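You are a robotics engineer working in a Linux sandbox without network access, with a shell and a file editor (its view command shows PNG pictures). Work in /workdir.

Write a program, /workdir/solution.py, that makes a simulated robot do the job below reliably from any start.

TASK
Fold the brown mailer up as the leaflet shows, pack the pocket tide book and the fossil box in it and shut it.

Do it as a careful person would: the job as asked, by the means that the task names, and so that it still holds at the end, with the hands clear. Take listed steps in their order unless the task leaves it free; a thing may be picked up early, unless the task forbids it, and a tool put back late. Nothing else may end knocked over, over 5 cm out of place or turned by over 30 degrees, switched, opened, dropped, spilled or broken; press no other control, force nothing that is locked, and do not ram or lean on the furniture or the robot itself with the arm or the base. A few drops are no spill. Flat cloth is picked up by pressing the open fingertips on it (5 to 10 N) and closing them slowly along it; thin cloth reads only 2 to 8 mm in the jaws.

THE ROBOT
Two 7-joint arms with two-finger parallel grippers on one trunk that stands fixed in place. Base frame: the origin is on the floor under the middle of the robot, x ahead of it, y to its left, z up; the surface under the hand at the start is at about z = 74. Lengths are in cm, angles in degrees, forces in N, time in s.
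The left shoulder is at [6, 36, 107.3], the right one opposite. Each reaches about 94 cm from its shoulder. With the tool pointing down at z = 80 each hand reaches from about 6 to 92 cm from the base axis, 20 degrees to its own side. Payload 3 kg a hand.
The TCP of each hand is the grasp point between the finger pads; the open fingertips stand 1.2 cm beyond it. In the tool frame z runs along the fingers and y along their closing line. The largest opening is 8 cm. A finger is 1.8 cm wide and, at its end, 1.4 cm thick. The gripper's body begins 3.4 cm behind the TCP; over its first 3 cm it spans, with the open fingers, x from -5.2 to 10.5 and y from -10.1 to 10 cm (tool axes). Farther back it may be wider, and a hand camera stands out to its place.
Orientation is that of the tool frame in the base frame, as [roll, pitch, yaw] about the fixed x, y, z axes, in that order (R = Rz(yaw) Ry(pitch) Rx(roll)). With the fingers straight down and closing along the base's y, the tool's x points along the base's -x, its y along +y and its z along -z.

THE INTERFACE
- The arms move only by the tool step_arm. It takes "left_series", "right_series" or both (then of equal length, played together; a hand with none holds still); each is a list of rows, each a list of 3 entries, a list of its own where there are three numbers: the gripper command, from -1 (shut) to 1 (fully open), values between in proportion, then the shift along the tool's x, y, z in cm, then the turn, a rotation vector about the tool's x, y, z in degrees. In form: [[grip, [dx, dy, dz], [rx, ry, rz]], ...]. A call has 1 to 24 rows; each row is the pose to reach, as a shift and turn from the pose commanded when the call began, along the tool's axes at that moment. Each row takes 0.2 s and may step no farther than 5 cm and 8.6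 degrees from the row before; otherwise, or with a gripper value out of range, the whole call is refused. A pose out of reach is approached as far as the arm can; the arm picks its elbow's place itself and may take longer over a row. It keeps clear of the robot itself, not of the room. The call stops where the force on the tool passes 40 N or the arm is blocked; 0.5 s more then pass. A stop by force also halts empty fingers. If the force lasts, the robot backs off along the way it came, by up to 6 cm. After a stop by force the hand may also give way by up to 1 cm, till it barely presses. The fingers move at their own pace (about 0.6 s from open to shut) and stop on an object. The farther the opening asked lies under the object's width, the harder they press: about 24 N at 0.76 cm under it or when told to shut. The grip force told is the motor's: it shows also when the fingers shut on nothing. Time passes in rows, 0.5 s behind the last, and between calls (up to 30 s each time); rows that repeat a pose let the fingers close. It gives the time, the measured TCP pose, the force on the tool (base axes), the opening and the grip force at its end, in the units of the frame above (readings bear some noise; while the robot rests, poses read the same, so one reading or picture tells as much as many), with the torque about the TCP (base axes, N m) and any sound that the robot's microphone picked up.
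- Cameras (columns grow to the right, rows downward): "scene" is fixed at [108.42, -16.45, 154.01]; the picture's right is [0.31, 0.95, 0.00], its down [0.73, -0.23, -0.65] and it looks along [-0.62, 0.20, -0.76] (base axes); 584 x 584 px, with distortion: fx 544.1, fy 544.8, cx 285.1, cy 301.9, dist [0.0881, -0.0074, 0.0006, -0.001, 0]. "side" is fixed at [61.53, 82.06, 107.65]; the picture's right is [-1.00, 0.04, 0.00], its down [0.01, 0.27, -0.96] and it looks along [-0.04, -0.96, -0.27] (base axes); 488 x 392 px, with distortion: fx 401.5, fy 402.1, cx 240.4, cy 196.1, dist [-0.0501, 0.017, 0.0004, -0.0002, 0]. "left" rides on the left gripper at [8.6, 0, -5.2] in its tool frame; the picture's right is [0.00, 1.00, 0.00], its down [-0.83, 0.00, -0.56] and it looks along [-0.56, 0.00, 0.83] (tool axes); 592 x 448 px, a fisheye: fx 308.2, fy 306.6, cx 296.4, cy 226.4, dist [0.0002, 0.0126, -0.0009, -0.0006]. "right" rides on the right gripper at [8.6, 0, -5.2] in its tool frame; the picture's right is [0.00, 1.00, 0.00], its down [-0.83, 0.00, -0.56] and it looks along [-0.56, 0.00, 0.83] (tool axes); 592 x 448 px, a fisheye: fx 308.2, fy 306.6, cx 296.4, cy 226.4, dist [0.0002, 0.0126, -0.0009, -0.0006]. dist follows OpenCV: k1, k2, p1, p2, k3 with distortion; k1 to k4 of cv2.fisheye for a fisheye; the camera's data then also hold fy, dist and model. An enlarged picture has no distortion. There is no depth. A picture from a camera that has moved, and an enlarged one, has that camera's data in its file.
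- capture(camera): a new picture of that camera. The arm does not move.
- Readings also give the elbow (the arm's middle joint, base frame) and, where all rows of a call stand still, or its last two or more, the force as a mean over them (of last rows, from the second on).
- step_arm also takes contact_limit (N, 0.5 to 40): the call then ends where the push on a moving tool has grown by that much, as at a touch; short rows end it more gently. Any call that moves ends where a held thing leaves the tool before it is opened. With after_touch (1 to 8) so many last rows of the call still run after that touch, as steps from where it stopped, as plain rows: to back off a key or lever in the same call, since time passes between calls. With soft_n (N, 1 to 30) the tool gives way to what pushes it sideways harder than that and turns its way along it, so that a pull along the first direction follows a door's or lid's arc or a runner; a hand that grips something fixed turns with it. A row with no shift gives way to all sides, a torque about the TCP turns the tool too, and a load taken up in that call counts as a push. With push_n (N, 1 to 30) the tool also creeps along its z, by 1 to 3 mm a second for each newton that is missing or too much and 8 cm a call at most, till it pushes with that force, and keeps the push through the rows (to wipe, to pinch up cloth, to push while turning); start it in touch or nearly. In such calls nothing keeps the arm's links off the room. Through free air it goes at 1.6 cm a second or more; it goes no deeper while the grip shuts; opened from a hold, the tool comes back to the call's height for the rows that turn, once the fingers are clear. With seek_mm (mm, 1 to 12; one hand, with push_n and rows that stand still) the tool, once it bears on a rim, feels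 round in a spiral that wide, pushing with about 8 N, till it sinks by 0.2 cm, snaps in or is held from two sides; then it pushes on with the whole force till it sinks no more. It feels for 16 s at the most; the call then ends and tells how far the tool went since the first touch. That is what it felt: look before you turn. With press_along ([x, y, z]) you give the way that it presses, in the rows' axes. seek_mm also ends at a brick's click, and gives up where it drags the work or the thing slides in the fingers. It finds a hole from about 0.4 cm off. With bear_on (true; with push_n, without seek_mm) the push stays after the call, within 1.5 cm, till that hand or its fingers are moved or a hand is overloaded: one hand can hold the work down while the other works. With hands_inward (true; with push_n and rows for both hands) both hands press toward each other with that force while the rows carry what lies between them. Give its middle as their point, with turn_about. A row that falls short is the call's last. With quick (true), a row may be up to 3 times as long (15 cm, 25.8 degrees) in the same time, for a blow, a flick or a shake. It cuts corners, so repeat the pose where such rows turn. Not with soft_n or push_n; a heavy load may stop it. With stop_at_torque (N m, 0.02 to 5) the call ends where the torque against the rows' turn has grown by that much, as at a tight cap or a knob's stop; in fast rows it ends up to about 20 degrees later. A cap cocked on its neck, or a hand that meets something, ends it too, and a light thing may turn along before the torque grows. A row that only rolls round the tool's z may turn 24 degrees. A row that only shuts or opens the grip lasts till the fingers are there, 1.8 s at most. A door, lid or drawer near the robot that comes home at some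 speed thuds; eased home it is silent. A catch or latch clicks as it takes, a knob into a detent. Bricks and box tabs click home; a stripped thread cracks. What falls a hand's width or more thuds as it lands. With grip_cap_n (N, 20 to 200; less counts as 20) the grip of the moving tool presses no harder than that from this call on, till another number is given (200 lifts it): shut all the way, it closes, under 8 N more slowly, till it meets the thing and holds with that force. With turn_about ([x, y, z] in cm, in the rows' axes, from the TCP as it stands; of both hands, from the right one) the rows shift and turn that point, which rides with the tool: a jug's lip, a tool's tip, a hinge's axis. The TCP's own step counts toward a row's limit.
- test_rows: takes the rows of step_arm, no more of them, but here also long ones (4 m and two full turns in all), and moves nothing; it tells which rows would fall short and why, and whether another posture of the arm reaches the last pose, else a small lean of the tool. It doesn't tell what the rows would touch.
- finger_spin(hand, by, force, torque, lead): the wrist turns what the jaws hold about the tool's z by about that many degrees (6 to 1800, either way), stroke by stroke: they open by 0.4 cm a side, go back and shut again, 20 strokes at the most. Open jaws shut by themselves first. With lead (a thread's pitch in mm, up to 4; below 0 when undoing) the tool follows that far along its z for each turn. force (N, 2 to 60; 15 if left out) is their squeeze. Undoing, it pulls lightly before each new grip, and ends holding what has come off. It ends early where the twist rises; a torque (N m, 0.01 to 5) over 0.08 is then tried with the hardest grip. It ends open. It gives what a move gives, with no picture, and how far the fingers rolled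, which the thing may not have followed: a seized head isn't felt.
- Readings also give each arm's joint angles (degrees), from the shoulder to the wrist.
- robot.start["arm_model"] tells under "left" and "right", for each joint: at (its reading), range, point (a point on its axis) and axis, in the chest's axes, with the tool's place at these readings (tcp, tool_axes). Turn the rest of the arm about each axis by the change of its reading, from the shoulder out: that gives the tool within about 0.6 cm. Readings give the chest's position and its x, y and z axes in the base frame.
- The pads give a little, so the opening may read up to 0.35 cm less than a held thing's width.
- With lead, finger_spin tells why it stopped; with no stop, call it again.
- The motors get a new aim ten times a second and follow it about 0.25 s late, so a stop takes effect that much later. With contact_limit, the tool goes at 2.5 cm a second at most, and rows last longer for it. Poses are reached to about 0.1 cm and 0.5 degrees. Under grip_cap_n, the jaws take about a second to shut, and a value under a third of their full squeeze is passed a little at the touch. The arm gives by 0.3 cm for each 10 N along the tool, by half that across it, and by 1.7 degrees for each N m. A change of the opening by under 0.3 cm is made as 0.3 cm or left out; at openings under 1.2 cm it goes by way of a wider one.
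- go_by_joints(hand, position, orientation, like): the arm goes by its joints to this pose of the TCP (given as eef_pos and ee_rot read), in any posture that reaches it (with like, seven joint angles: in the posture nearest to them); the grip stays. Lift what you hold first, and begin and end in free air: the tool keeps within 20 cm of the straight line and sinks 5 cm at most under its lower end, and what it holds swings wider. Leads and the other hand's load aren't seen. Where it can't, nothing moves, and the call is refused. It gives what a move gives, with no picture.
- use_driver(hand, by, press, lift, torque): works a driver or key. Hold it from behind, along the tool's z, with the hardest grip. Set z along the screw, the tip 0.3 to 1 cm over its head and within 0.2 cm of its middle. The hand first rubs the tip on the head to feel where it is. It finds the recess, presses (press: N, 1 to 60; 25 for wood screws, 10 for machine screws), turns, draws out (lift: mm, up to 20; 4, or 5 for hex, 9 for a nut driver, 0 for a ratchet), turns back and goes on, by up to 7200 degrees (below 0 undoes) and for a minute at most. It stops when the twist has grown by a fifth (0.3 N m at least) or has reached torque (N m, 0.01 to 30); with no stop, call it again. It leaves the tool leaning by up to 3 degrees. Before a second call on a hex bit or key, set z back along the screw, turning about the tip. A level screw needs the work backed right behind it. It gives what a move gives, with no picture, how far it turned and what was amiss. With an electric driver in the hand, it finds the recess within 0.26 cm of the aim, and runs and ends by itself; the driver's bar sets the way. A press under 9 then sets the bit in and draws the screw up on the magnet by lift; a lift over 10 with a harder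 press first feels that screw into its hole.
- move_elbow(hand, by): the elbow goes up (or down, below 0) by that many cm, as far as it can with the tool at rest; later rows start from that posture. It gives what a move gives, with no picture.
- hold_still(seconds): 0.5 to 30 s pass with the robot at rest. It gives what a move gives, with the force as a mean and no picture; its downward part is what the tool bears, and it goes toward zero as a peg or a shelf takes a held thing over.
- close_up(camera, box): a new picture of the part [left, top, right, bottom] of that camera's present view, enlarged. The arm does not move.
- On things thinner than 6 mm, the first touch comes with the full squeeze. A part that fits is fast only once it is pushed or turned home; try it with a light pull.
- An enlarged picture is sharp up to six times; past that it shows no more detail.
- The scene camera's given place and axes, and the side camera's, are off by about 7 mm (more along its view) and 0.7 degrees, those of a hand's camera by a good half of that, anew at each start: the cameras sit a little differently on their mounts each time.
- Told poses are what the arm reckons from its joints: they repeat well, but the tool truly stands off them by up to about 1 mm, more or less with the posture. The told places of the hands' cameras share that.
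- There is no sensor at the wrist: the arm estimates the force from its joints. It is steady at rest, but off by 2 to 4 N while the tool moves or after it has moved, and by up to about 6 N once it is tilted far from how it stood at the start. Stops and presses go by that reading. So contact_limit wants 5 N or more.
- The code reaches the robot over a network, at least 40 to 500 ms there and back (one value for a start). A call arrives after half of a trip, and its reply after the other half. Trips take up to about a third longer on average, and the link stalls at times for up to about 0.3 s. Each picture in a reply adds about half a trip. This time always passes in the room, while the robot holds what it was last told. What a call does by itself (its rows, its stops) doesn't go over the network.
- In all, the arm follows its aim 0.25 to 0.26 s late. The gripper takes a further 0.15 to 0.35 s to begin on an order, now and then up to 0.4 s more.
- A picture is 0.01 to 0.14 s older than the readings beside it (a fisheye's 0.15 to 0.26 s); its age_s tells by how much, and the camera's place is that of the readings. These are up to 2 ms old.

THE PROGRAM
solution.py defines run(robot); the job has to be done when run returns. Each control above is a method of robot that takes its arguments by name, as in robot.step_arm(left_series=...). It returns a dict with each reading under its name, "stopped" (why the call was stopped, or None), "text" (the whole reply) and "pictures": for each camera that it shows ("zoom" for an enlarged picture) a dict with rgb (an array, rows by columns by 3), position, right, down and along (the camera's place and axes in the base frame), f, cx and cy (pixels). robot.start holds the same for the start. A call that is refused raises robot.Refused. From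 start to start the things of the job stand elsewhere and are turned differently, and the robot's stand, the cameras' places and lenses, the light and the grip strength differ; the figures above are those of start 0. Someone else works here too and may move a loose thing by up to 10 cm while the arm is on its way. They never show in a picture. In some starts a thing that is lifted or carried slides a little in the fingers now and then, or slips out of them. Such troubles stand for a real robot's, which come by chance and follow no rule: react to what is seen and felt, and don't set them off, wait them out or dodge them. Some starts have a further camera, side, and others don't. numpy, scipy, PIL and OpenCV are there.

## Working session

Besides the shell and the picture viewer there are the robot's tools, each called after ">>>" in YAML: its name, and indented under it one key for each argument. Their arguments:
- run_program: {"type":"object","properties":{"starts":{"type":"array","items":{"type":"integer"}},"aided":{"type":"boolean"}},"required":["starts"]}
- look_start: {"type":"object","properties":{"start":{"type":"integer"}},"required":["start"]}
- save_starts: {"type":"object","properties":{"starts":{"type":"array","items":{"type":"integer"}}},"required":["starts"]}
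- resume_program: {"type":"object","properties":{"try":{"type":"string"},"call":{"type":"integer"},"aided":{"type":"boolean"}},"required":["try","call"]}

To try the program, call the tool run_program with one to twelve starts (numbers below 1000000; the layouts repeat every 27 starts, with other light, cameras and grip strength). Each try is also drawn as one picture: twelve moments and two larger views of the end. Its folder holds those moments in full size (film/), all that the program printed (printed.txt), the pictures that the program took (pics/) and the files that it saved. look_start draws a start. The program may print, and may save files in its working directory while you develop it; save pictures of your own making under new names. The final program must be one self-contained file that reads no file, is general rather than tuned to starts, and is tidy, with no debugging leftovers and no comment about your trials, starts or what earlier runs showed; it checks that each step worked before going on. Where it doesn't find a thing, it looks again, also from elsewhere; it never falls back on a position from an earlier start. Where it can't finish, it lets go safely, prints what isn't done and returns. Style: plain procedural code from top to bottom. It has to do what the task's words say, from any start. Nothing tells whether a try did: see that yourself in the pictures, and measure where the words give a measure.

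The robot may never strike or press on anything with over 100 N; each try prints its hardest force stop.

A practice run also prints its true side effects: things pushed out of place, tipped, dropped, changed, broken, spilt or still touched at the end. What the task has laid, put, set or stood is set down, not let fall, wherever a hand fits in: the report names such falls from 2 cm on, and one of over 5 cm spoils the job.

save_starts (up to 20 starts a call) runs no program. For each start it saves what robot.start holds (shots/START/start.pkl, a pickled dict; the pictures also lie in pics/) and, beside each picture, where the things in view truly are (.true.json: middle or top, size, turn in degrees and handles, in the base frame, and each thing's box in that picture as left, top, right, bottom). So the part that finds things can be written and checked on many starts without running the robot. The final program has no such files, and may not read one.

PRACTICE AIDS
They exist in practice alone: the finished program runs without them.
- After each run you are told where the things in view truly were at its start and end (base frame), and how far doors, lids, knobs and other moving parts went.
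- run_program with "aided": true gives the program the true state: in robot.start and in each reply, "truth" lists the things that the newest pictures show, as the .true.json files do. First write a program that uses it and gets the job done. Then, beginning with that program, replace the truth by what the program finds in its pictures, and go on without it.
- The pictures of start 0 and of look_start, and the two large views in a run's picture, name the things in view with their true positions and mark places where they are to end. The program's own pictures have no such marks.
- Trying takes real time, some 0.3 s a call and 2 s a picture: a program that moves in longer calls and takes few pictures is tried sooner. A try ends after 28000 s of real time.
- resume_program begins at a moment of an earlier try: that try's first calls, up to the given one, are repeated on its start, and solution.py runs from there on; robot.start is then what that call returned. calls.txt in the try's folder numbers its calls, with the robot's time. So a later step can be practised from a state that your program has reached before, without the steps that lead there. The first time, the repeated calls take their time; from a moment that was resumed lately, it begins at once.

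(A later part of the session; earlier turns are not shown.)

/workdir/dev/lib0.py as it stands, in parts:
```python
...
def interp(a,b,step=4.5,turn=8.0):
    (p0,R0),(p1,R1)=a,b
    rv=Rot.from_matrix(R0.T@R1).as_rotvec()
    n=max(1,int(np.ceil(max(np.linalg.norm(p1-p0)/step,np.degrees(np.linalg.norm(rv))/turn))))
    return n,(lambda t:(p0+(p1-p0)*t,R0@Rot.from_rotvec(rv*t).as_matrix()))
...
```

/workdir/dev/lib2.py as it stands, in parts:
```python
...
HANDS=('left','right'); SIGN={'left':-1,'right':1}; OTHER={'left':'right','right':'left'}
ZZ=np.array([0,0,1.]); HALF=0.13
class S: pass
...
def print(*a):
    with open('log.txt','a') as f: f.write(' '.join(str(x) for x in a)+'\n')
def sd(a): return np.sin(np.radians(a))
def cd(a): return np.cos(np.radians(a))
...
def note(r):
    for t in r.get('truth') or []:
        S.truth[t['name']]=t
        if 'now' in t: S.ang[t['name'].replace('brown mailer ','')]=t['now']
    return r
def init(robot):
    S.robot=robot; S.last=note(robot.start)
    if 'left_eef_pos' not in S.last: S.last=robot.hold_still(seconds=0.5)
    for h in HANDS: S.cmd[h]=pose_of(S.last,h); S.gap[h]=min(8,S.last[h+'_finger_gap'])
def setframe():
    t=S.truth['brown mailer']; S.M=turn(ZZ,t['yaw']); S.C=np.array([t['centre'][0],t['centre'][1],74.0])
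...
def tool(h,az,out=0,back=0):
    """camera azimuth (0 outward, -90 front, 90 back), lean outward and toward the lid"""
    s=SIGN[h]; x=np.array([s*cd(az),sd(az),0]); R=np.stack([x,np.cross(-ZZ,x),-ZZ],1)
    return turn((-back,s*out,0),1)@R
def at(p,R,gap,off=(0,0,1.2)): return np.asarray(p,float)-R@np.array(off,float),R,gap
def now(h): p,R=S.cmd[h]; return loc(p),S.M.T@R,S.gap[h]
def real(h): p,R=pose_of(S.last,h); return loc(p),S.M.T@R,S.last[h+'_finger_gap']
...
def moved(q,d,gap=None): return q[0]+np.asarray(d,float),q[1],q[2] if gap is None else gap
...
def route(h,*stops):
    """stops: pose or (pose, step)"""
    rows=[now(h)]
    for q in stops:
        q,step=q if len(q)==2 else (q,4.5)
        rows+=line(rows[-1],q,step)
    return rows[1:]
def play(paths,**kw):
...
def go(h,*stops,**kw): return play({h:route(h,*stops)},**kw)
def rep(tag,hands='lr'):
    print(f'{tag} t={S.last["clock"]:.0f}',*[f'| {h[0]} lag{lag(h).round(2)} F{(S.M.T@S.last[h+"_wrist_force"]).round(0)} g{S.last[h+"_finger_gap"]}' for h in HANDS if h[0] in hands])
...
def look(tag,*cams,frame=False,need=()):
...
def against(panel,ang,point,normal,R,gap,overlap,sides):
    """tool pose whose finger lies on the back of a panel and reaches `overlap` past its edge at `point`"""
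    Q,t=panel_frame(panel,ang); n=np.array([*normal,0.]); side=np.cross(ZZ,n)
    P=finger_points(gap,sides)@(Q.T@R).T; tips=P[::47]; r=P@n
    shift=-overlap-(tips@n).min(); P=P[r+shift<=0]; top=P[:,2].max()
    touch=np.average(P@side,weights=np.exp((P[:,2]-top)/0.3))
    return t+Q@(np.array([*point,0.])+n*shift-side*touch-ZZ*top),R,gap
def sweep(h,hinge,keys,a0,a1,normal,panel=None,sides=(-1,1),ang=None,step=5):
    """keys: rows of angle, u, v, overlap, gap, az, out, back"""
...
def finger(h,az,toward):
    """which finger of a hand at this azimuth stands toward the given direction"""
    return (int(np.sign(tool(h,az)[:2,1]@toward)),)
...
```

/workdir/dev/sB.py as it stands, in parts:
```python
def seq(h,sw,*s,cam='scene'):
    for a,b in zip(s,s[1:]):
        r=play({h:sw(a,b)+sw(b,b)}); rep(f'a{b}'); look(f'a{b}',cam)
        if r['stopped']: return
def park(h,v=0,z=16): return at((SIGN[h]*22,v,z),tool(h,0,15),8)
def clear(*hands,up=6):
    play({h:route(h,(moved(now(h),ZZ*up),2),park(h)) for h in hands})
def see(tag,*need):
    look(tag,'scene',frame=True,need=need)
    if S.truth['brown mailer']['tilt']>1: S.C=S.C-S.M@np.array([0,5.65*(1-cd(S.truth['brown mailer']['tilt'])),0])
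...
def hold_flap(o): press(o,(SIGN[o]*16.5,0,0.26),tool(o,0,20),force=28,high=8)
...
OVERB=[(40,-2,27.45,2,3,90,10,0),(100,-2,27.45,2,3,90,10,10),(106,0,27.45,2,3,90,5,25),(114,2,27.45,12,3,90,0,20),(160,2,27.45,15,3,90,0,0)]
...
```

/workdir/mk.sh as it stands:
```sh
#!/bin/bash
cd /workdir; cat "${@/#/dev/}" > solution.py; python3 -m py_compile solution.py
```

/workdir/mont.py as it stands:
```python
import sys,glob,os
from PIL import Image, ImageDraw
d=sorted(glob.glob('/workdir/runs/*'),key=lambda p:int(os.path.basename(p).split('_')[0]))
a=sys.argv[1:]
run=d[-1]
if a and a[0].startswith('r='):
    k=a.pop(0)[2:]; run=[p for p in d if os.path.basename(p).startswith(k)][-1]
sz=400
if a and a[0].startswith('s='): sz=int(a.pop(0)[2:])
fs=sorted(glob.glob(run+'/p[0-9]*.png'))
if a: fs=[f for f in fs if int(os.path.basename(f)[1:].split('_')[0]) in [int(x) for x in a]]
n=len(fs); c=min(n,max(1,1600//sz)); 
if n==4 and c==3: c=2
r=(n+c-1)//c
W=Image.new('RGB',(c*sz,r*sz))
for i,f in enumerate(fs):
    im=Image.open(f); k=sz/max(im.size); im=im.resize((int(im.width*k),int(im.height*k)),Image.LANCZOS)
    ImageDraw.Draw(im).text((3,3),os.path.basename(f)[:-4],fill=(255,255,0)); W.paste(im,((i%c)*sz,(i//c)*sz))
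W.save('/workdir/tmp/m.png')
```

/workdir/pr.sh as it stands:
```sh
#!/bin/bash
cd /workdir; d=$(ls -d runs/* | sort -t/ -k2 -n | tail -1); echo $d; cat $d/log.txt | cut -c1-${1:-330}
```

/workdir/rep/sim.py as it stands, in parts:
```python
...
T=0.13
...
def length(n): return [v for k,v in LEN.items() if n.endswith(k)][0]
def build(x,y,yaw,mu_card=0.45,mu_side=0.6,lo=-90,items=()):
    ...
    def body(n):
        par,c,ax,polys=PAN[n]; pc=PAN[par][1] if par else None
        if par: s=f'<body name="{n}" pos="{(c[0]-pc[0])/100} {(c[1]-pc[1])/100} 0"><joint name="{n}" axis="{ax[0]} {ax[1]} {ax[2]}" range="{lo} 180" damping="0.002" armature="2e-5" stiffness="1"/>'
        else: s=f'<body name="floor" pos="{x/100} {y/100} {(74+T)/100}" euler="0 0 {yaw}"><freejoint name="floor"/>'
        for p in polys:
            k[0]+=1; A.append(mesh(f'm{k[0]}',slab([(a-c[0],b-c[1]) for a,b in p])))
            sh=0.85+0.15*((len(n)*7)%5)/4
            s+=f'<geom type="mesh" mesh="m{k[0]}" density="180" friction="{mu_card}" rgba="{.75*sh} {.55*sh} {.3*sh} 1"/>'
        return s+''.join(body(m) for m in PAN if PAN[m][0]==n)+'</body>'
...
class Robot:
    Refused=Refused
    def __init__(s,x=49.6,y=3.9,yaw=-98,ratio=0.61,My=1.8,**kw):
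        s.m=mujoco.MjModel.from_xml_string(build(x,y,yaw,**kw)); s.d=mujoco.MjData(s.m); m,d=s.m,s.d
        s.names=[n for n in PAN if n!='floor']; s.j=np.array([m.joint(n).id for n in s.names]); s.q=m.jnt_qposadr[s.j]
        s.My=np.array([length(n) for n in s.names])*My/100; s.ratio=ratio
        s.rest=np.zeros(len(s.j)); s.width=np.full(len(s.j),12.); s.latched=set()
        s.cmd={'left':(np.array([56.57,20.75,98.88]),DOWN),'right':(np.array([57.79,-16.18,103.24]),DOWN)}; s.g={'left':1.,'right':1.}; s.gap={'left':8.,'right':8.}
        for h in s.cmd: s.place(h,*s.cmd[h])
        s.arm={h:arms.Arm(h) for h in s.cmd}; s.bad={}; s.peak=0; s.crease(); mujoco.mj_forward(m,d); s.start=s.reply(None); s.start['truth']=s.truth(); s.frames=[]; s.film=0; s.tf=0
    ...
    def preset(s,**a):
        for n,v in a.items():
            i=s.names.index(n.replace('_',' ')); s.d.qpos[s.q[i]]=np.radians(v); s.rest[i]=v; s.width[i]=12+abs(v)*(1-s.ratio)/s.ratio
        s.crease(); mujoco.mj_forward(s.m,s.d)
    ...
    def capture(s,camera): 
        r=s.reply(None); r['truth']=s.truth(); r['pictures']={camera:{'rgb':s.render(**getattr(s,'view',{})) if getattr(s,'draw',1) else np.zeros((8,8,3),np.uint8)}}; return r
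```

```bash
cd /workdir && ./pr.sh 260
```

```text
runs/032_start0
press t=9 | r lag[0.04 0.06 0.82] F[ 5. -2. 17.] g7.98
desk z=0.03 t=12 | l lag[ 0.03 -0.02  0.16] F[ 1. -2.  3.] g8.01
edge [ -3.02 -11.45   0.06] t=15 | l lag[-0.02 -0.39 -0.  ] F[-0. -9.  1.] g8.01 | r lag[0.03 0.19 0.79] F[ 3.  1. 16.] g7.98
pried bear=0.37 t=20 | l lag[-0.02 -0.32  0.21] F[ -4. -12.   9.] g8.01 | r lag[0.04 0.43 0.81] F[ 2.  6. 15.] g7.94
  [0 w] M[-0.06  0.4   1.1 ] y-99.0 t9 b=9 Ro=2
  [1 f] M[-0.06  0.4   1.1 ] y-99.0 t9 b=9 Ro=2 ?
a0 24.658127427805617 low 0.6553643205955471
  [2 w] M[0.   0.07 1.1 ] y-99.0 t10 b=10 Lo=2 Ro=2
press t=31 | r lag[-0.   -0.02  1.  ] F[ 7. -6. 23.] g8.01
  [3 w] M[ 0.02 -0.02  0.5 ] y-99.0 t3 b=3 f=19
a98 t=36 | l lag[ 0.04 -0.13  0.01] F[-1. -5. -2.] g4.2 | r lag[-0.04  0.2   0.86] F[ 3. -2. 18.] g8.01
  [4 a98] M[-0.13  0.26  0.1 ] y-100.0 t0 f=93
a40 t=40 | l lag[ 0.   -0.05  0.07] F[ 1. -2. -1.] g7.17 | r lag[-0.04  0.2   0.86] F[ 3. -2. 19.] g8.01
  [5 a40] M[-0.13  0.26  0.1 ] y-100.0 t0 f=48
  [6 B1] M[-0.02  0.17  0.4 ] y-100.0 t3  ?
press t=53 | r lag[0.01 0.04 0.82] F[ 7. -4. 21.] g7.98
  [7 h] M[-0.1  -0.01  0.2 ] y-100.0 t0 b=6 f=48 ?
low 0.2626535313905123
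  [8 u] M[0.  0.  0.2] y-100.0 t0 b=6 f=48
a45 t=62 | l lag[ 0.01 -0.04  0.03] F[-0.  1. -3.] g7.98 | r lag[-0.02  0.08  0.82] F[ 7. -2. 21.] g8.01
  [9 a45] M[0.08 0.12 0.2 ] y-100.0 t0 b=38 f=48 lid=9
a95 t=66 | l lag[ 0.08 -0.01  0.03] F[1. 2. 1.] g7.98 | r lag[-0.03  0.09  0.82] F[ 6. -1. 21.] g8.01
  [10 a95] M[-0.02  0.1   0.2 ] y-100.0 t0 b=89 f=48 lid=9
a45 t=69 | l lag[ 0.07 -0.06  0.01] F[ 1.  1. -1.] g7.94 | r lag[-0.04  0.09  0.82] F[ 6. -1. 20.] g8.01
  [11 a45] M[-0.02  0.1   0.2 ] y-100.0 t0 b=44 f=48
  [12 C1] M[0.  0.  0.1] y-100.0 t0  ?f,b
press t=82 | r lag[-0.03  0.    1.01] F[ 3. -6. 27.] g7.98
a100 t=89 | l lag[ 0.02 -0.1   0.1 ] F[ 0. -4. -0.] g4.44 | r lag[-0.04  0.02  1.01] F[ 2. -5. 26.] g7.98
  [13 a100] M[-0.02  0.1   0.1 ] y-100.0 t0 b=40 f=97
a142 t=93 | l lag[ 0.02 -0.16  0.12] F[ 1. -7.  2.] g4.09 | r lag[-0.02  0.13  1.02] F[ 2. -4. 26.] g7.98
  [14 a142] M[0.05 0.31 0.1 ] y-100.0 t0 b=40 f=138 LfE=-3 RfE=-3
a70 t=108 | l lag[ 0.04 -0.08  0.03] F[ 0. -2. -1.] g5.6 | r lag[-0.02  0.14  1.02] F[ 2. -4. 27.] g7.98
  [15 a70] M[0.03 0.41 0.2 ] y-100.0 t0 b=40 f=82
  [16 B2] M[0.05 0.31 0.2 ] y-100.0 t0 b=40 f=82 ?
a142 t=129 | l lag[0.09 0.03 0.15] F[ 1. -1.  4.] g2.97 | r lag[-0.03  0.15  1.02] F[ 0. -4. 26.] g8.01
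  [17 a142] M[0.  0.  0.1] y-100.0 t0 b=137 f=82 LbE=-3 lid=11 RbE=-3
  [18 C2] M[0.  0.  0.2] y-100.0 t0 b=80 f=82 ?lid
a45 t=158 | l lag[0.01 0.05 0.05] F[-2. -0. -0.] g4.51 | r lag[-0.03  0.17  1.02] F[ 1. -4. 27.] g8.01
  [19 a45] M[-0.1  -0.02  0.3 ] y-100.0 t1 b=91 LbE=35
a90 t=162 | l lag[ 0.01  0.07 -0.01] F[-1. -1. -1.] g3.11 | r lag[-0.03  0.17  1.02] F[ 1. -4. 27.] g8.01
  [20 a90] M[-0.1  -0.02  0.3 ] y-100.0 t1 b=86 f=82 LbE=92
a135 t=166 | l lag[0.01 0.07 0.05] F[ 0. -1. -0.] g3.11 | r lag[-0.03  0.17  1.02] F[ 1. -4. 27.] g8.01
  [21 a135] M[-0.1  -0.02  0.2 ] y-100.0 t0 b=76 f=82 LbE=135
a175 t=169 | l lag[0.01 0.04 0.01] F[ 2. -3. -2.] g3.11 | r lag[-0.03  0.17  1.02] F[ 1. -4. 26.] g8.01
  [22 a175] M[-0.1  -0.02  0.2 ] y-100.0 t0 b=66 f=82 LbE=166
a80 t=173 | l lag[-0.01  0.06 -0.01] F[-0. -2. -0.] g3.11 | r lag[-0.03  0.17  1.02] F[ 0. -4. 26.] g8.01
  [23 a80] M[-0.1  -0.02  0.2 ] y-100.0 t0 b=66 f=82 LbE=90
  [24 back ear] M[-0.1  -0.02  0.2 ] y-100.0 t0 b=66 LbE=90 ?f
a45 t=189 | l lag[0.03 0.02 0.01] F[-0. -3. -2.] g1.99 | r lag[-0.03  0.18  1.02] F[ 1. -4. 26.] g8.01
  [25 a45] M[0.  0.  0.2] y-100.0 t0 b=66 f=83 LbE=90 LfE=45
a90 t=192 | l lag[ 0.01  0.05 -0.02] F[-0. -2. -2.] g1.99 | r lag[-0.03  0.18  1.02] F[ 1. -4. 26.] g8.01
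  [26 a90] M[0.  0.  0.2] y-100.0 t0 b=66 f=82 LbE=90 LfE=91
a135 t=195 | l lag[ 0.   -0.    0.05] F[-1.  0. -1.] g1.96 | r lag[-0.03  0.18  1.02] F[ 1. -4. 27.] g8.01
  [27 a135] M[0.  0.  0.2] y-100.0 t0 b=66 f=79 LbE=90 LfE=134
a175 t=198 | l lag[-0.02  0.02  0.03] F[-1. -0. -1.] g1.96 | r lag[-0.03  0.18  1.02] F[ 1. -4. 26.] g8.01
  [28 a175] M[0.  0.  0.2] y-100.0 t0 b=66 f=74 LbE=90 LfE=170
a80 t=203 | l lag[-0.04  0.02 -0.04] F[ 2. -0. -1.] g1.96 | r lag[-0.03  0.18  1.02] F[ 1. -4. 26.] g8.01
  [29 a80] M[0.  0.  0.2] y-100.0 t0 b=66 f=74 LbE=90 LfE=92
  [30 front ear] M[0.  0.  0.2] y-100.0 t0 f=74 LbE=90 LfE=92 ?b
  [31 x] M[ 0.12 -0.08  0.2 ] y-100.0 t0 LbE=90 LfE=92 ?f,b
press t=218 | l lag[-0.    0.08  0.96] F[ 2. -9. 25.] g7.98
a45 t=225 | l lag[-0.01  0.09  0.96] F[ 2. -9. 26.] g7.98 | r lag[ 0.03 -0.03  0.12] F[ 1.  2. -1.] g4.44
  [32 a45] M[0.  0.  0.5] y-100.0 t2 b=87 LbE=90 LfE=92 Lo=2 RbE=21
a90 t=229 | l lag[-0.01  0.09  0.96] F[ 2. -9. 25.] g7.98 | r lag[ 0.02 -0.02  0.08] F[ 5.  1. -2.] g3.18
  [33 a90] M[-0.02  0.1   0.7 ] y-100.0 t4 b=80 LbE=90 LfE=92 Lo=4 RbE=84
a135 t=232 | l lag[-0.01  0.1   0.96] F[ 2. -9. 25.] g7.98 | r lag[ 0.02 -0.03  0.04] F[ 2. -1. -1.] g3.15
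  [34 a135] M[-0.02  0.1   0.2 ] y-100.0 t1 b=69 f=74 LbE=90 LfE=92 RbE=137
a175 t=235 | l lag[-0.01  0.1   0.96] F[ 2. -8. 25.] g7.98 | r lag[ 0.02 -0.04  0.03] F[ 2. -1. -0.] g3.15
  [35 a175] M[-0.02  0.1   0.2 ] y-100.0 t0 b=61 f=74 LbE=90 LfE=92 RbE=170
a80 t=240 | l lag[-0.01  0.11  0.96] F[ 2. -8. 25.] g7.98 | r lag[ 0.04 -0.04  0.04] F[1. 1. 0.] g3.15
  [36 a80] M[-0.02  0.1   0.2 ] y-100.0 t0 b=61 LbE=90 LfE=92 RbE=92
  [37 back ear] M[-0.02  0.1   0.1 ] y-100.0 t0 b=61 LbE=90 LfE=92 RbE=92 ?f
a45 t=256 | l lag[-0.01  0.12  0.96] F[ 3. -6. 24.] g7.98 | r lag[-0.04  0.04 -0.02] F[ 4. -1. -2.] g1.99
  [38 a45] M[0.  0.  0.4] y-100.0 t1 f=82 LbE=90 LfE=92 RbE=92 RfE=37
a90 t=259 | l lag[-0.01  0.12  0.96] F[ 3. -7. 26.] g7.98 | r lag[-0.02  0.1   0.03] F[ 6. -1. -0.] g1.99
  [39 a90] M[0.  0.  0.4] y-100.0 t2 b=61 f=80 LbE=90 LfE=92 Lo=2 RbE=92 RfE=90
a135 t=263 | l lag[-0.01  0.13  0.96] F[ 3. -6. 25.] g7.98 | r lag[-0.02  0.07  0.04] F[ 3.  3. -2.] g1.96
  [40 a135] M[0.  0.  0.2] y-100.0 t0 b=61 f=76 LbE=90 LfE=92 RbE=92 RfE=136
a175 t=266 | l lag[-0.01  0.13  0.96] F[ 3. -6. 25.] g7.98 | r lag[0.05 0.05 0.04] F[ 1.  3. -2.] g1.96
  [41 a175] M[0.  0.  0.2] y-100.0 t0 b=61 f=70 LbE=90 LfE=92 RbE=92 RfE=172
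a80 t=270 | l lag[-0.01  0.13  0.96] F[ 3. -6. 24.] g7.98 | r lag[-0.02  0.1   0.03] F[ 0.  2. -0.] g1.96
  [42 a80] M[0.  0.  0.2] y-100.0 t0 b=61 f=70 LbE=90 LfE=92 RbE=92 RfE=94
  [43 front ear] M[0.  0.  0.2] y-100.0 t0 f=70 LbE=90 LfE=92 RbE=92 RfE=92 ?b
  [44 D] M[-0.1  -0.02  0.2 ] y-100.0 t0 LbE=90 LfE=92 RfE=92 ?f,b
```

```bash
cd /workdir && python3 mont.py s=400 18 19 21 22 28 32 35 44 && tail -5 runs/032_start0/calls.txt | cut -c1-200
```

```text
127 277.1 s step_arm
128 279.1 s step_arm
129 279.4 s capture
130 280.0 s close_up
131 280.4 s close_up
```

View /workdir/tmp/m.png

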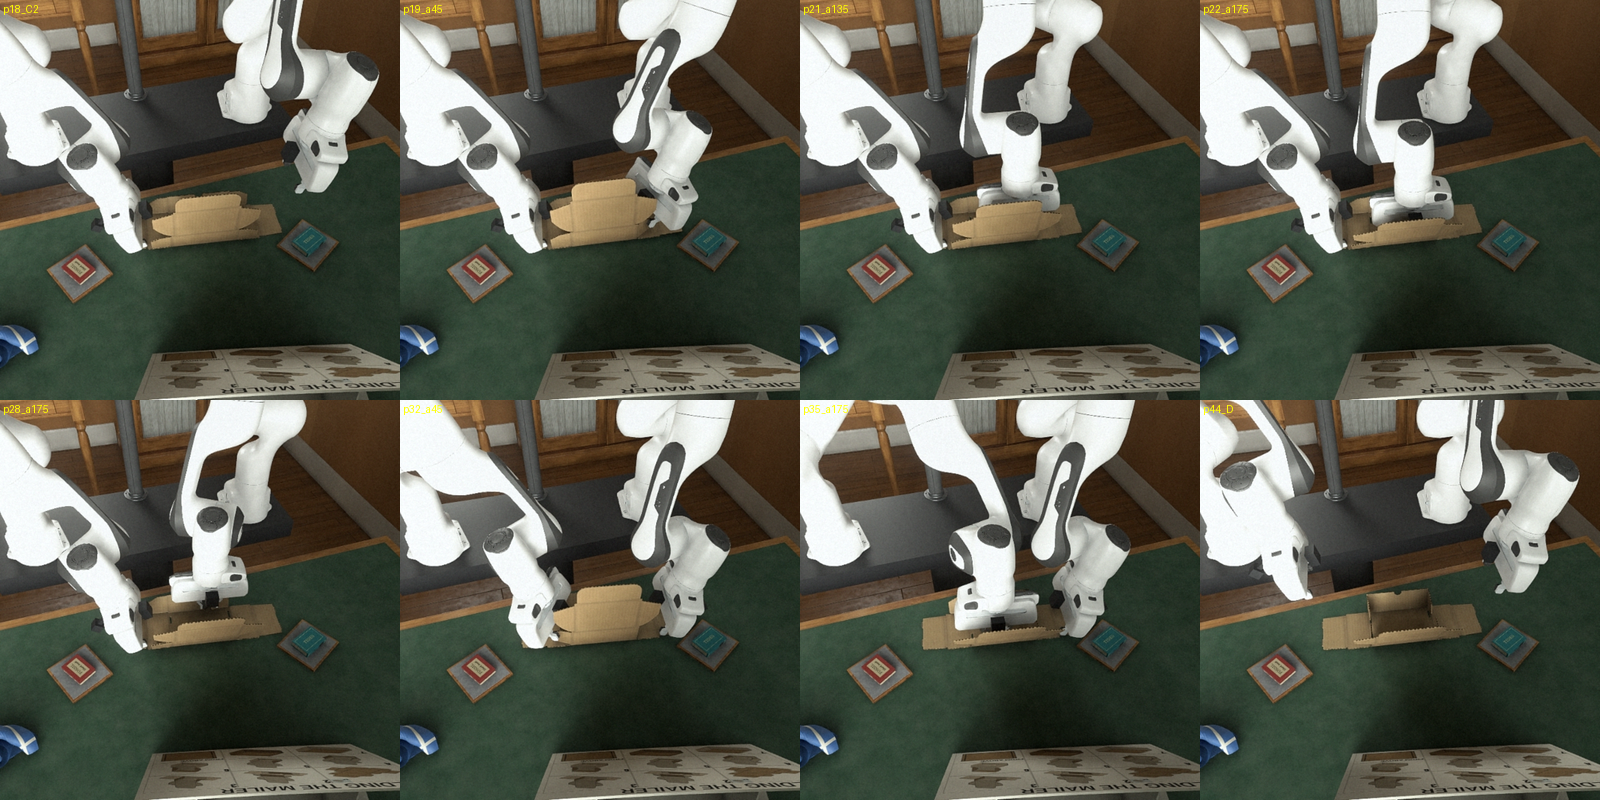

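```bash
cd /workdir && cat > dev/t.py <<'E'
def resume(robot,*need):
    init(robot); S.ang={}
    r=note(robot.capture(camera='scene')); setframe(); see('r',*need)
def nudge_front(top=92):
    h='left'; a0=S.ang['front wall']
    K=[(40,0,-11.35,1.5,0.5,0,0,-15),(100,0,-11.35,1.5,0.5,0,0,-5)]; K=[(a,3,*r) for a,_,*r in K]
    sw=lambda a,b: sweep(h,'front wall',K,a,b,(0,-1))
    q=sw(a0,a0)[0]
    go(h,moved(q,(0,-2,8)),(moved(q,(0,-2,0)),1.5),(q,0.6))
    seq(h,sw,a0,80,65,top,60)
    go(h,moved(now(h),(0,-1,0))); clear(h); see('nf','front wall')
def nudge_back(top=94):
    h='left'; a0=S.ang['back wall']
    sw=lambda a,b: sweep(h,'back wall',OVERB,a,b,(0,1),panel='tuck flap',step=4)
    q=sw(a0,a0)[0]
    go(h,moved(now(h),(0,0,14)),moved(q,(-14,2,6)),moved(q,(0,2,6)),(moved(q,(0,2,0)),1.5),(q,0.6))
    seq(h,sw,a0,80,62,top,70)
    q=now(h); go(h,moved(q,(0,1,0)),moved(q,(0,1,6)),moved(q,(-22,1,6))); clear(h,up=0); see('nb','front wall','back wall','lid')
def run(robot):
    resume(robot); S.ang.update({'front wall':70,'back wall':61}); hold_flap('right'); nudge_front(); nudge_back()
E
./mk.sh lib2.py sB.py t.py
```

```text
(no output)
```

>>> resume_program:
  try: "032_start0"
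  call: 131
  aided: true

```text
start 0: the program ran to its end; ended at 333 s after 29 calls; force stops 0; side effects: mailer right inner is still touched; picture: runs/033_start0/film.png
truly, at the start (base frame, cm): brown mailer middle [49.6, 3.9, 74.1], turned -98.0 degrees; pocket tide book middle [64.6, 28.4, 75.6], turned 113.0 degrees; brown mailer inside top [50.0, 3.8, 74.3], turned -98.0 degrees; fossil box middle [55.1, -28.9, 75.6], turned -147.0 degrees; brown mailer left inner wall middle [52.2, 22.0, 74.1], turned to 0.0 degrees (shut 90.0, open 0.0); brown mailer left wall top middle [51.7, 18.8, 74.1], turned to 0.0 degrees (shut 90.0, open 0.0); brown mailer left outer wall middle [51.3, 15.5, 74.1], turned to -0.0 degrees (shut 90.0, open 0.0); brown mailer left back ear middle [59.5, 13.5, 74.1], turned to 0.0 degrees (shut 90.0, open 0.0); loan board middle [64.6, 28.4, 74.4], turned 29.0 degrees; brown mailer left front ear middle [42.8, 15.9, 74.1], turned to -0.0 degrees (shut 90.0, open 0.0); brown mailer left lid wing middle [67.9, 11.1, 74.1], turned to 0.0 degrees (shut 90.0, open 0.0); brown mailer right back ear middle [56.4, -8.2, 74.1], turned to 0.0 degrees (shut 90.0, open 0.0); brown mailer back wall middle [58.1, 2.6, 74.1], turned to -0.0 degrees (shut 90.0, open 0.0); brown mailer right lid wing middle [65.1, -8.4, 74.1], turned to 0.0 degrees (shut 90.0, open 0.0); brown mailer right inner wall middle [46.9, -14.3, 74.1], turned to 0.0 degrees (shut 90.0, open 0.0); brown mailer right wall top middle [47.4, -11.1, 74.1], turned to 0.0 degrees (shut 90.0, open 0.0)
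truly, at the end (base frame, cm): brown mailer middle [50.4, 4.0, 74.1], turned -100.0 degrees; pocket tide book middle [64.6, 28.4, 75.6], turned 113.0 degrees; brown mailer inside top [50.8, 3.9, 74.3], turned -100.0 degrees; fossil box middle [55.1, -28.9, 75.6], turned -147.0 degrees; brown mailer right wall top middle [47.8, -10.9, 74.1], turned to -0.5 degrees (shut 90.0, open 0.0); brown mailer right inner wall middle [47.2, -14.1, 74.1], turned to 0.5 degrees (shut 90.0, open 0.0); brown mailer right outer wall middle [48.3, -7.7, 74.2], turned to 0.0 degrees (shut 90.0, open 0.0); brown mailer right front ear middle [45.4, -3.7, 77.3], turned to 91.7 degrees (shut 90.0, open 0.0); brown mailer right back ear middle [52.5, -4.9, 77.3], turned to 92.3 degrees (shut 90.0, open 0.0); brown mailer right lid wing middle [55.9, -7.0, 85.5], turned to 0.0 degrees (shut 90.0, open 0.0); brown mailer left lid wing middle [59.4, 12.4, 85.5], turned to 0.0 degrees (shut 90.0, open 0.0); brown mailer front wall middle [44.5, 5.0, 77.0], turned to 82.3 degrees (shut 90.0, open 0.0); brown mailer back wall middle [56.5, 2.9, 77.1], turned to 80.5 degrees (shut 90.0, open 0.0); brown mailer left inner wall middle [53.6, 22.0, 74.2], turned to 0.4 degrees (shut 90.0, open 0.0); brown mailer left wall top middle [53.1, 18.8, 74.2], turned to -0.3 degrees (shut 90.0, open 0.0); loan board middle [55.1, -28.9, 74.4], turned 116.0 degrees
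truly, parts that move: brown mailer left inner wall turns from 90 (shut) to 0 (open) degrees: 0 at the start, 0 to 0.5 on the way, 0.4 at the end; brown mailer left wall top turns from 90 (shut) to 0 (open) degrees: 0 at the start, -0.4 to 0 on the way, -0.3 at the end; brown mailer left outer wall turns from 90 (shut) to 0 (open) degrees: -0 at the start, -0 to 3.5 on the way, 0.4 at the end; brown mailer left back ear turns from 90 (shut) to 0 (open) degrees: 0 at the start, -5 to 166.5 on the way, 89.9 at the end; brown mailer left front ear turns from 90 (shut) to 0 (open) degrees: -0 at the start, -4.6 to 170.4 on the way, 91.8 at the end; brown mailer left lid wing turns from 90 (shut) to 0 (open) degrees: 0 at the start, 0 to 0 on the way, 0 at the end; brown mailer right back ear turns from 90 (shut) to 0 (open) degrees: 0 at the start, -5 to 170.5 on the way, 92.3 at the end; brown mailer back wall turns from 90 (shut) to 0 (open) degrees: -0 at the start, -0 to 138 on the way, 80.5 at the end
```

```bash
cd /workdir && ./pr.sh 200
```

```text
runs/033_start0
  [0 r] M[0.  0.  0.2] y-100.0 t0 LbE=90 LfE=92 RfE=92 ?
press t=287 | r lag[ 0.06 -0.03  1.01] F[ 1. -7. 31.] g7.98
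a80 t=293 | l lag[-0.   -0.05 -0.05] F[ 1. -1. -2.] g0.59 | r lag[ 0.05 -0.03  1.01] F[ 2. -7. 31.] g7.98
  [1 a80] M[0.  0.  0.2] y-100.0 t0 b=61 f=76 LbE=90 LfE=92 RbE=92 RfE=92
a65 t=295 | l lag[-0.07 -0.06 -0.07] F[ 1. -2. -1.] g0.59 | r lag[ 0.04 -0.02  1.01] F[ 2. -7. 31.] g7.98
  [2 a65] M[0.  0.  0.2] y-100.0 t0 b=61 f=76 LbE=90 LfE=92 RbE=92 RfE=92
a92 t=298 | l lag[-0.01 -0.03 -0.13] F[ 1. -3. -2.] g0.56 | r lag[ 0.04 -0.02  1.01] F[ 1. -7. 31.] g7.98
  [3 a92] M[0.  0.  0.4] y-100.0 t1 b=61 f=91 LbE=90 LfE=92 RbE=92 RfE=92
a60 t=301 | l lag[-0.13 -0.02 -0.07] F[ 0. -2. -2.] g0.59 | r lag[ 0.04 -0.02  1.01] F[ 1. -7. 31.] g7.98
  [4 a60] M[0.  0.  0.2] y-100.0 t0 b=61 f=82 LbE=90 LfE=92 RbE=92 RfE=92
  [5 nf] M[0.  0.  0.2] y-100.0 t0 b=61 f=82 RbE=92 RfE=92 ?
a80 t=316 | l lag[ 0.09 -0.1   0.06] F[-1. -1. -2.] g2.97 | r lag[ 0.04 -0.    1.01] F[ 1. -7. 31.] g7.98
  [6 a80] M[0.  0.  0.2] y-100.0 t0 b=80 f=82 RbE=92 RfE=92
a62 t=319 | l lag[ 0.15 -0.11  0.06] F[ 1. -1. -0.] g2.97 | r lag[ 0.04 -0.    1.01] F[ 1. -7. 31.] g7.98
  [7 a62] M[0.  0.  0.2] y-100.0 t0 b=80 f=82 RbE=92 RfE=92
a94 t=322 | l lag[ 0.05 -0.05  0.03] F[0. 1. 1.] g2.97 | r lag[ 0.04 -0.    1.01] F[ 1. -7. 31.] g7.98
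  [8 a94] M[0.  0.  0.2] y-100.0 t0 b=92 f=82 lid=2 RbE=92 RfE=92
a70 t=326 | l lag[ 0.14 -0.06 -0.  ] F[ 0. -0. -1.] g2.97 | r lag[ 0.04 -0.    1.01] F[ 1. -7. 31.] g7.98
  [9 a70] M[0.  0.  0.1] y-100.0 t0 b=80 f=82 lid=2 RbE=92 RfE=92
  [10 nb] M[0.  0.  0.2] y-100.0 t0 b=80 f=82 RbE=92 RfE=92 ?lid
```

```bash
cd /workdir && python3 - <<'E'
s=open('rep/sim.py').read()
s=s.replace('damping="0.002" armature="2e-5" stiffness="1"/>','damping="0.002" armature="2e-5" stiffness="1" frictionloss="{length(n)*0.0026}" solreffriction="0.002 1" solimpfriction="0.9999 0.9999 0.001"/>')
s=s.replace('ratio=0.61,My=1.8','ratio=0.52,My=1.55').replace('np.full(len(s.j),12.)','np.full(len(s.j),14.)')
s=s.replace('s.rest[i]=v; s.width[i]=12+abs(v)*(1-s.ratio)/s.ratio','P=(v+6)/0.6-14; s.rest[i]=s.ratio*P; s.width[i]=14+P*(1-s.ratio)')
open('rep/sim.py','w').write(s)
E
cat > dev/sE.py <<'E'

def resume(robot,*need):
    init(robot); S.ang={}
    r=note(robot.capture(camera='scene')); setframe(); see('r',*need)
def hold_wall(o,u=5.2,lean=32,force=16):
    s=SIGN[o]; a=S.ang['front wall']; R=tool(o,0,lean); z=4.3
    q=at((s*u,-5.65-z*cd(a)/sd(a),z),R,3.0); p=(q[0]*[1,0,1]+[0,-5.65-z*cd(86)/sd(86),0],R,0)
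    go(o,moved(q,(s*4,0,7)),(moved(q,(s*1.5,0,2.5)),2.5),(q,1.2),moved(q,(0,0,0),0),moved(q,(0,0,0),0))
    go(o,(p,0.3),(moved(p,-ZZ*force/30),0.15)); rep('held',o[0])
def let_wall(o):
    s=SIGN[o]; q=real(o); q=(q[0],now(o)[1],0)
    go(o,(q,0.3),moved(q,(0,0,0),3),moved(q,(0,0,0),3),(moved(q,(s*3,0,5),3),2)); go(o,park(o))
def raise_side(h,top=96,pre=0.3,give=0.3,v=-0.5):
    s=SIGN[h]; O=np.array([s,0,0.]); R=tool(h,-90,-2.5); gap=6; r=12.2; c=np.array([s*8.8,v,0])
    off=np.array([0,np.sign(R[:,1]@O)*gap/2,1.2]); P=lambda p: at(p,R,gap,off); p=c+O*(r+0.7)
    go(h,P(p+ZZ*8),P(p+ZZ*3),(P(p+ZZ*0.45),1.3),(P(p+ZZ*0.45),1.3),(P(p-ZZ*0.11),0.09))
    tip=lambda: real(h)[0]+real(h)[1]@off
    z=tip()[2]-0.03; rep(f'desk z={z:.2f}',h[0])
    go(h,P(p+ZZ*z),(P(p-O*1.0+ZZ*z),0.14)); rep(f'edge {tip()}')
    c=tip()-O*(r+give-0.1); c[2]=HALF
    Q=lambda a,pr: P(c+(O*cd(a)+ZZ*sd(a))*(r-pr)+(ZZ*cd(a)-O*sd(a))*(z-HALF))
    deep=lambda a: np.interp(a,[0,20,62,90],[pre,pre+0.15,pre+0.15,2.0])
    go(h,(Q(0,pre),0.2))
    for a0,a1 in((0,30),(30,62),(62,top)):
        play({h:[Q(a,deep(a)) for a in np.arange(a0,a1+1,3.5)]}); rep(f'a{a1}'); look('s')
    play({h:[Q(a,deep(top)) for a in np.linspace(top,45,10)]}); go(h,moved(now(h),O*2)); see('E1',h+' outer wall')
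def roll_side(h,v=-0.4):
    s=SIGN[h]; a0=S.ang[h+' outer wall']; name=h+' inner wall'; inner=finger(h,-90,(-s,0))
    K=[(20,s*21,v,2.2,1,-90,22,0),(50,s*21,v,2.2,1,-90,20,0),(90,s*21,v,2.2,1,-90,10,0)]
    sw=sweep(h,h+' outer wall',K,a0,90,(s,0),panel=name,sides=inner)
    q=sw[0]; go(h,moved(q,(s*2.5,0,3)),(moved(q,(s*2,0,0)),1.5),(q,0.6)); play({h:sw}); rep('up'); look('up')
    rows=[]
    for t in np.arange(10,101,10):
        g=np.interp(t,[30,85],[1,4.4]); R=tool(h,-90,np.interp(t,[0,50],[10,0]))
        rows.append(against(name,{h+' outer wall':90,h+' wall top':t/2,name:t/2},(s*21,v),(s,0),R,g,np.interp(t,[0,90],[2.2,1.0]),inner))
    for k in(rows[:5],rows[5:9]): play({h:k}); rep('over'); look('over')
    R=tool(h,-90); T=lambda g,z: at((s*(9.05-g/2),v,z),R,g)
    print(now(h)[0],T(4.4,6)[0])
    for g,z in((4.4,5),(4.2,3.6),(3.6,2.4),(2.4,1.9),(1.2,1.9),(0,1.9)):
        q=T(max(g,1.0),z); go(h,(moved(q,(0,0,0),g),0.5),moved(q,(0,0,0),g)); rep(f'g{g}'); look('down')
    go(h,moved(now(h),(0,0,0),3),moved(now(h),(0,0,0),3),(moved(now(h),(0,0,7),3),2)); look('rolled')
E
cat > dev/t.py <<'E'
def run(robot):
    init(robot); setframe(); play({h:route(h,park(h)) for h in HANDS}); hold_wall('right'); raise_side('left'); roll_side('left')
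E
./mk.sh lib2.py sB.py sE.py t.py; python3 rep/go.py "pre=dict(front_wall=82,back_wall=80,left_front_ear=91,left_back_ear=91,right_front_ear=91,right_back_ear=91)" "view=dict(az=262,el=18,half=19,centre=(-5,0,7))"
```

```text
held t=8 | r lag[ 0.   -0.02  0.55] F[-0. -1. 15.] g0.26
  !! HIT near left_body~left front ear 0.0, near left_body~left back ear 0.1, left front ear~left_body 4.1
desk z=0.40 t=13 | l lag[-0.    0.02  0.6 ] F[-0.  1. 17.] g5.99
  !! HIT near left_body~left front ear 0.0, near left_body~left back ear 0.1, left front ear~left_body 4.1
edge [-20.77  -0.48   0.53] t=15 | l lag[-0.08  0.03  0.15] F[-2.  1.  4.] g5.97 | r lag[ 0.   -0.02  0.43] F[ 0. -0. 12.] g0.26
  !! HIT near left_body~left back ear 0.1, left front ear~left_body 2.9
  !! HIT left front ear~left_body 1.8, near left_body~left back ear 0.1, near left_body~left front ear 0.1
a30 t=19 | l lag[ 0. -0. -0.] F[-0. -0. -0.] g6.0 | r lag[ 0.   -0.02  0.38] F[ 0. -1. 10.] g0.26
  [0 s] M[-0.01 -0.31  0.13] y-97.9 t0 b=74 f=90 LbE=91 LfE=91 RbE=91 RfE=91
a62 t=21 | l lag[ 0. -0. -0.] F[-0.  0. -0.] g6.0 | r lag[ 0.   -0.02  0.34] F[ 0. -1.  9.] g0.26
  [1 s] M[-0.01 -0.31  0.13] y-97.9 t0 b=74 f=90 LbE=91 LfE=91 RbE=91 RfE=91
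  !! HIT arms 1.6
a96 t=24 | l lag[ 0. -0. -0.] F[-0.  0.  0.] g6.0 | r lag[ 0.   -0.02  0.31] F[ 0. -1.  9.] g0.26
  [2 s] M[-0.01 -0.31  0.13] y-97.9 t0 b=74 f=90 LbE=91 LfE=91 RbE=91 RfE=91
  !! HIT arms 1.2
  [3 E1] M[-0.01 -0.31  0.13] y-97.9 t0 b=74 f=90 LbE=91 LfE=91 RbE=91 RfE=91 ?
up t=34 | l lag[-0. -0. -0.] F[-0.  0. -0.] g1.0 | r lag[ 0.   -0.03  0.22] F[ 0. -1.  6.] g0.26
  [4 up] M[-0.01 -0.02  0.13] y-97.9 t0 b=74 f=90 LbE=91 LfE=91 RbE=91 RfE=91
over t=35 | l lag[-0. -0.  0.] F[-0.  0.  0.] g2.24 | r lag[ 0.   -0.03  0.21] F[ 0. -1.  6.] g0.26
  [5 over] M[-0.01 -0.02  0.13] y-97.9 t0 b=74 f=90 LbE=91 LfE=91 RbE=91 RfE=91
over t=37 | l lag[ 0.  0. -0.] F[-0. -0.  0.] g4.4 | r lag[ 0.   -0.03  0.2 ] F[-0. -1.  5.] g0.26
  [6 over] M[-0.01 -0.01  0.13] y-98.0 t0 b=74 f=90 LbE=91 LfE=91 RbE=91 RfE=91
[-5.86 -0.4   7.8 ] [-6.85 -0.4   7.2 ]
g4.4 t=38 | l lag[-0.  0.  0.] F[-0.  0. -0.] g4.4 | r lag[-0.01 -0.03  0.19] F[-0. -1.  5.] g0.26
  [7 down] M[-0.01 -0.    0.13] y-98.0 t0 b=74 f=90 LbE=91 LfE=91 RbE=91 RfE=91
g4.2 t=40 | l lag[-0.  0.  0.] F[-0. -0. -0.] g4.2 | r lag[-0.01 -0.02  0.18] F[-0. -0.  5.] g0.26
  [8 down] M[-0.01 -0.    0.13] y-98.0 t0 b=73 f=90 LbE=91 LfE=91 RbE=91 RfE=91
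g3.6 t=41 | l lag[-0. -0.  0.] F[-0.  0. -0.] g3.6 | r lag[-0.01 -0.02  0.17] F[-0. -1.  5.] g0.26
  [9 down] M[-0.01 -0.    0.13] y-98.0 t0 b=73 f=90 LbE=91 LfE=91 RbE=91 RfE=91
g2.4 t=42 | l lag[ 0. -0.  0.] F[-0.  0. -0.] g2.4 | r lag[-0.01 -0.02  0.17] F[-0. -1.  5.] g0.26
  [10 down] M[-0.01 -0.    0.13] y-98.0 t0 b=73 f=90 LbE=91 LfE=91 RbE=91 RfE=91
g1.2 t=43 | l lag[0.   0.01 0.  ] F[-0. -0.  0.] g1.2 | r lag[-0.01 -0.01  0.16] F[-0. -0.  4.] g0.26
  [11 down] M[-0.01  0.01  0.13] y-98.0 t0 b=73 f=90 LbE=91 LfE=91 RbE=91 RfE=91
g0 t=44 | l lag[0.06 0.01 0.  ] F[2. 0. 0.] g0.24 | r lag[-0.05 -0.01  0.16] F[-1. -0.  4.] g0.26
  [12 down] M[-0.05  0.01  0.13] y-98.0 t0 b=73 f=90 LbE=91 LfE=90 RbE=91 RfE=91
  [13 rolled] M[-0.02  0.01  0.13] y-98.0 t0 b=73 f=90 LbE=91 LfE=90 RbE=91 RfE=91

sim 46s real 13s peak 47N
```

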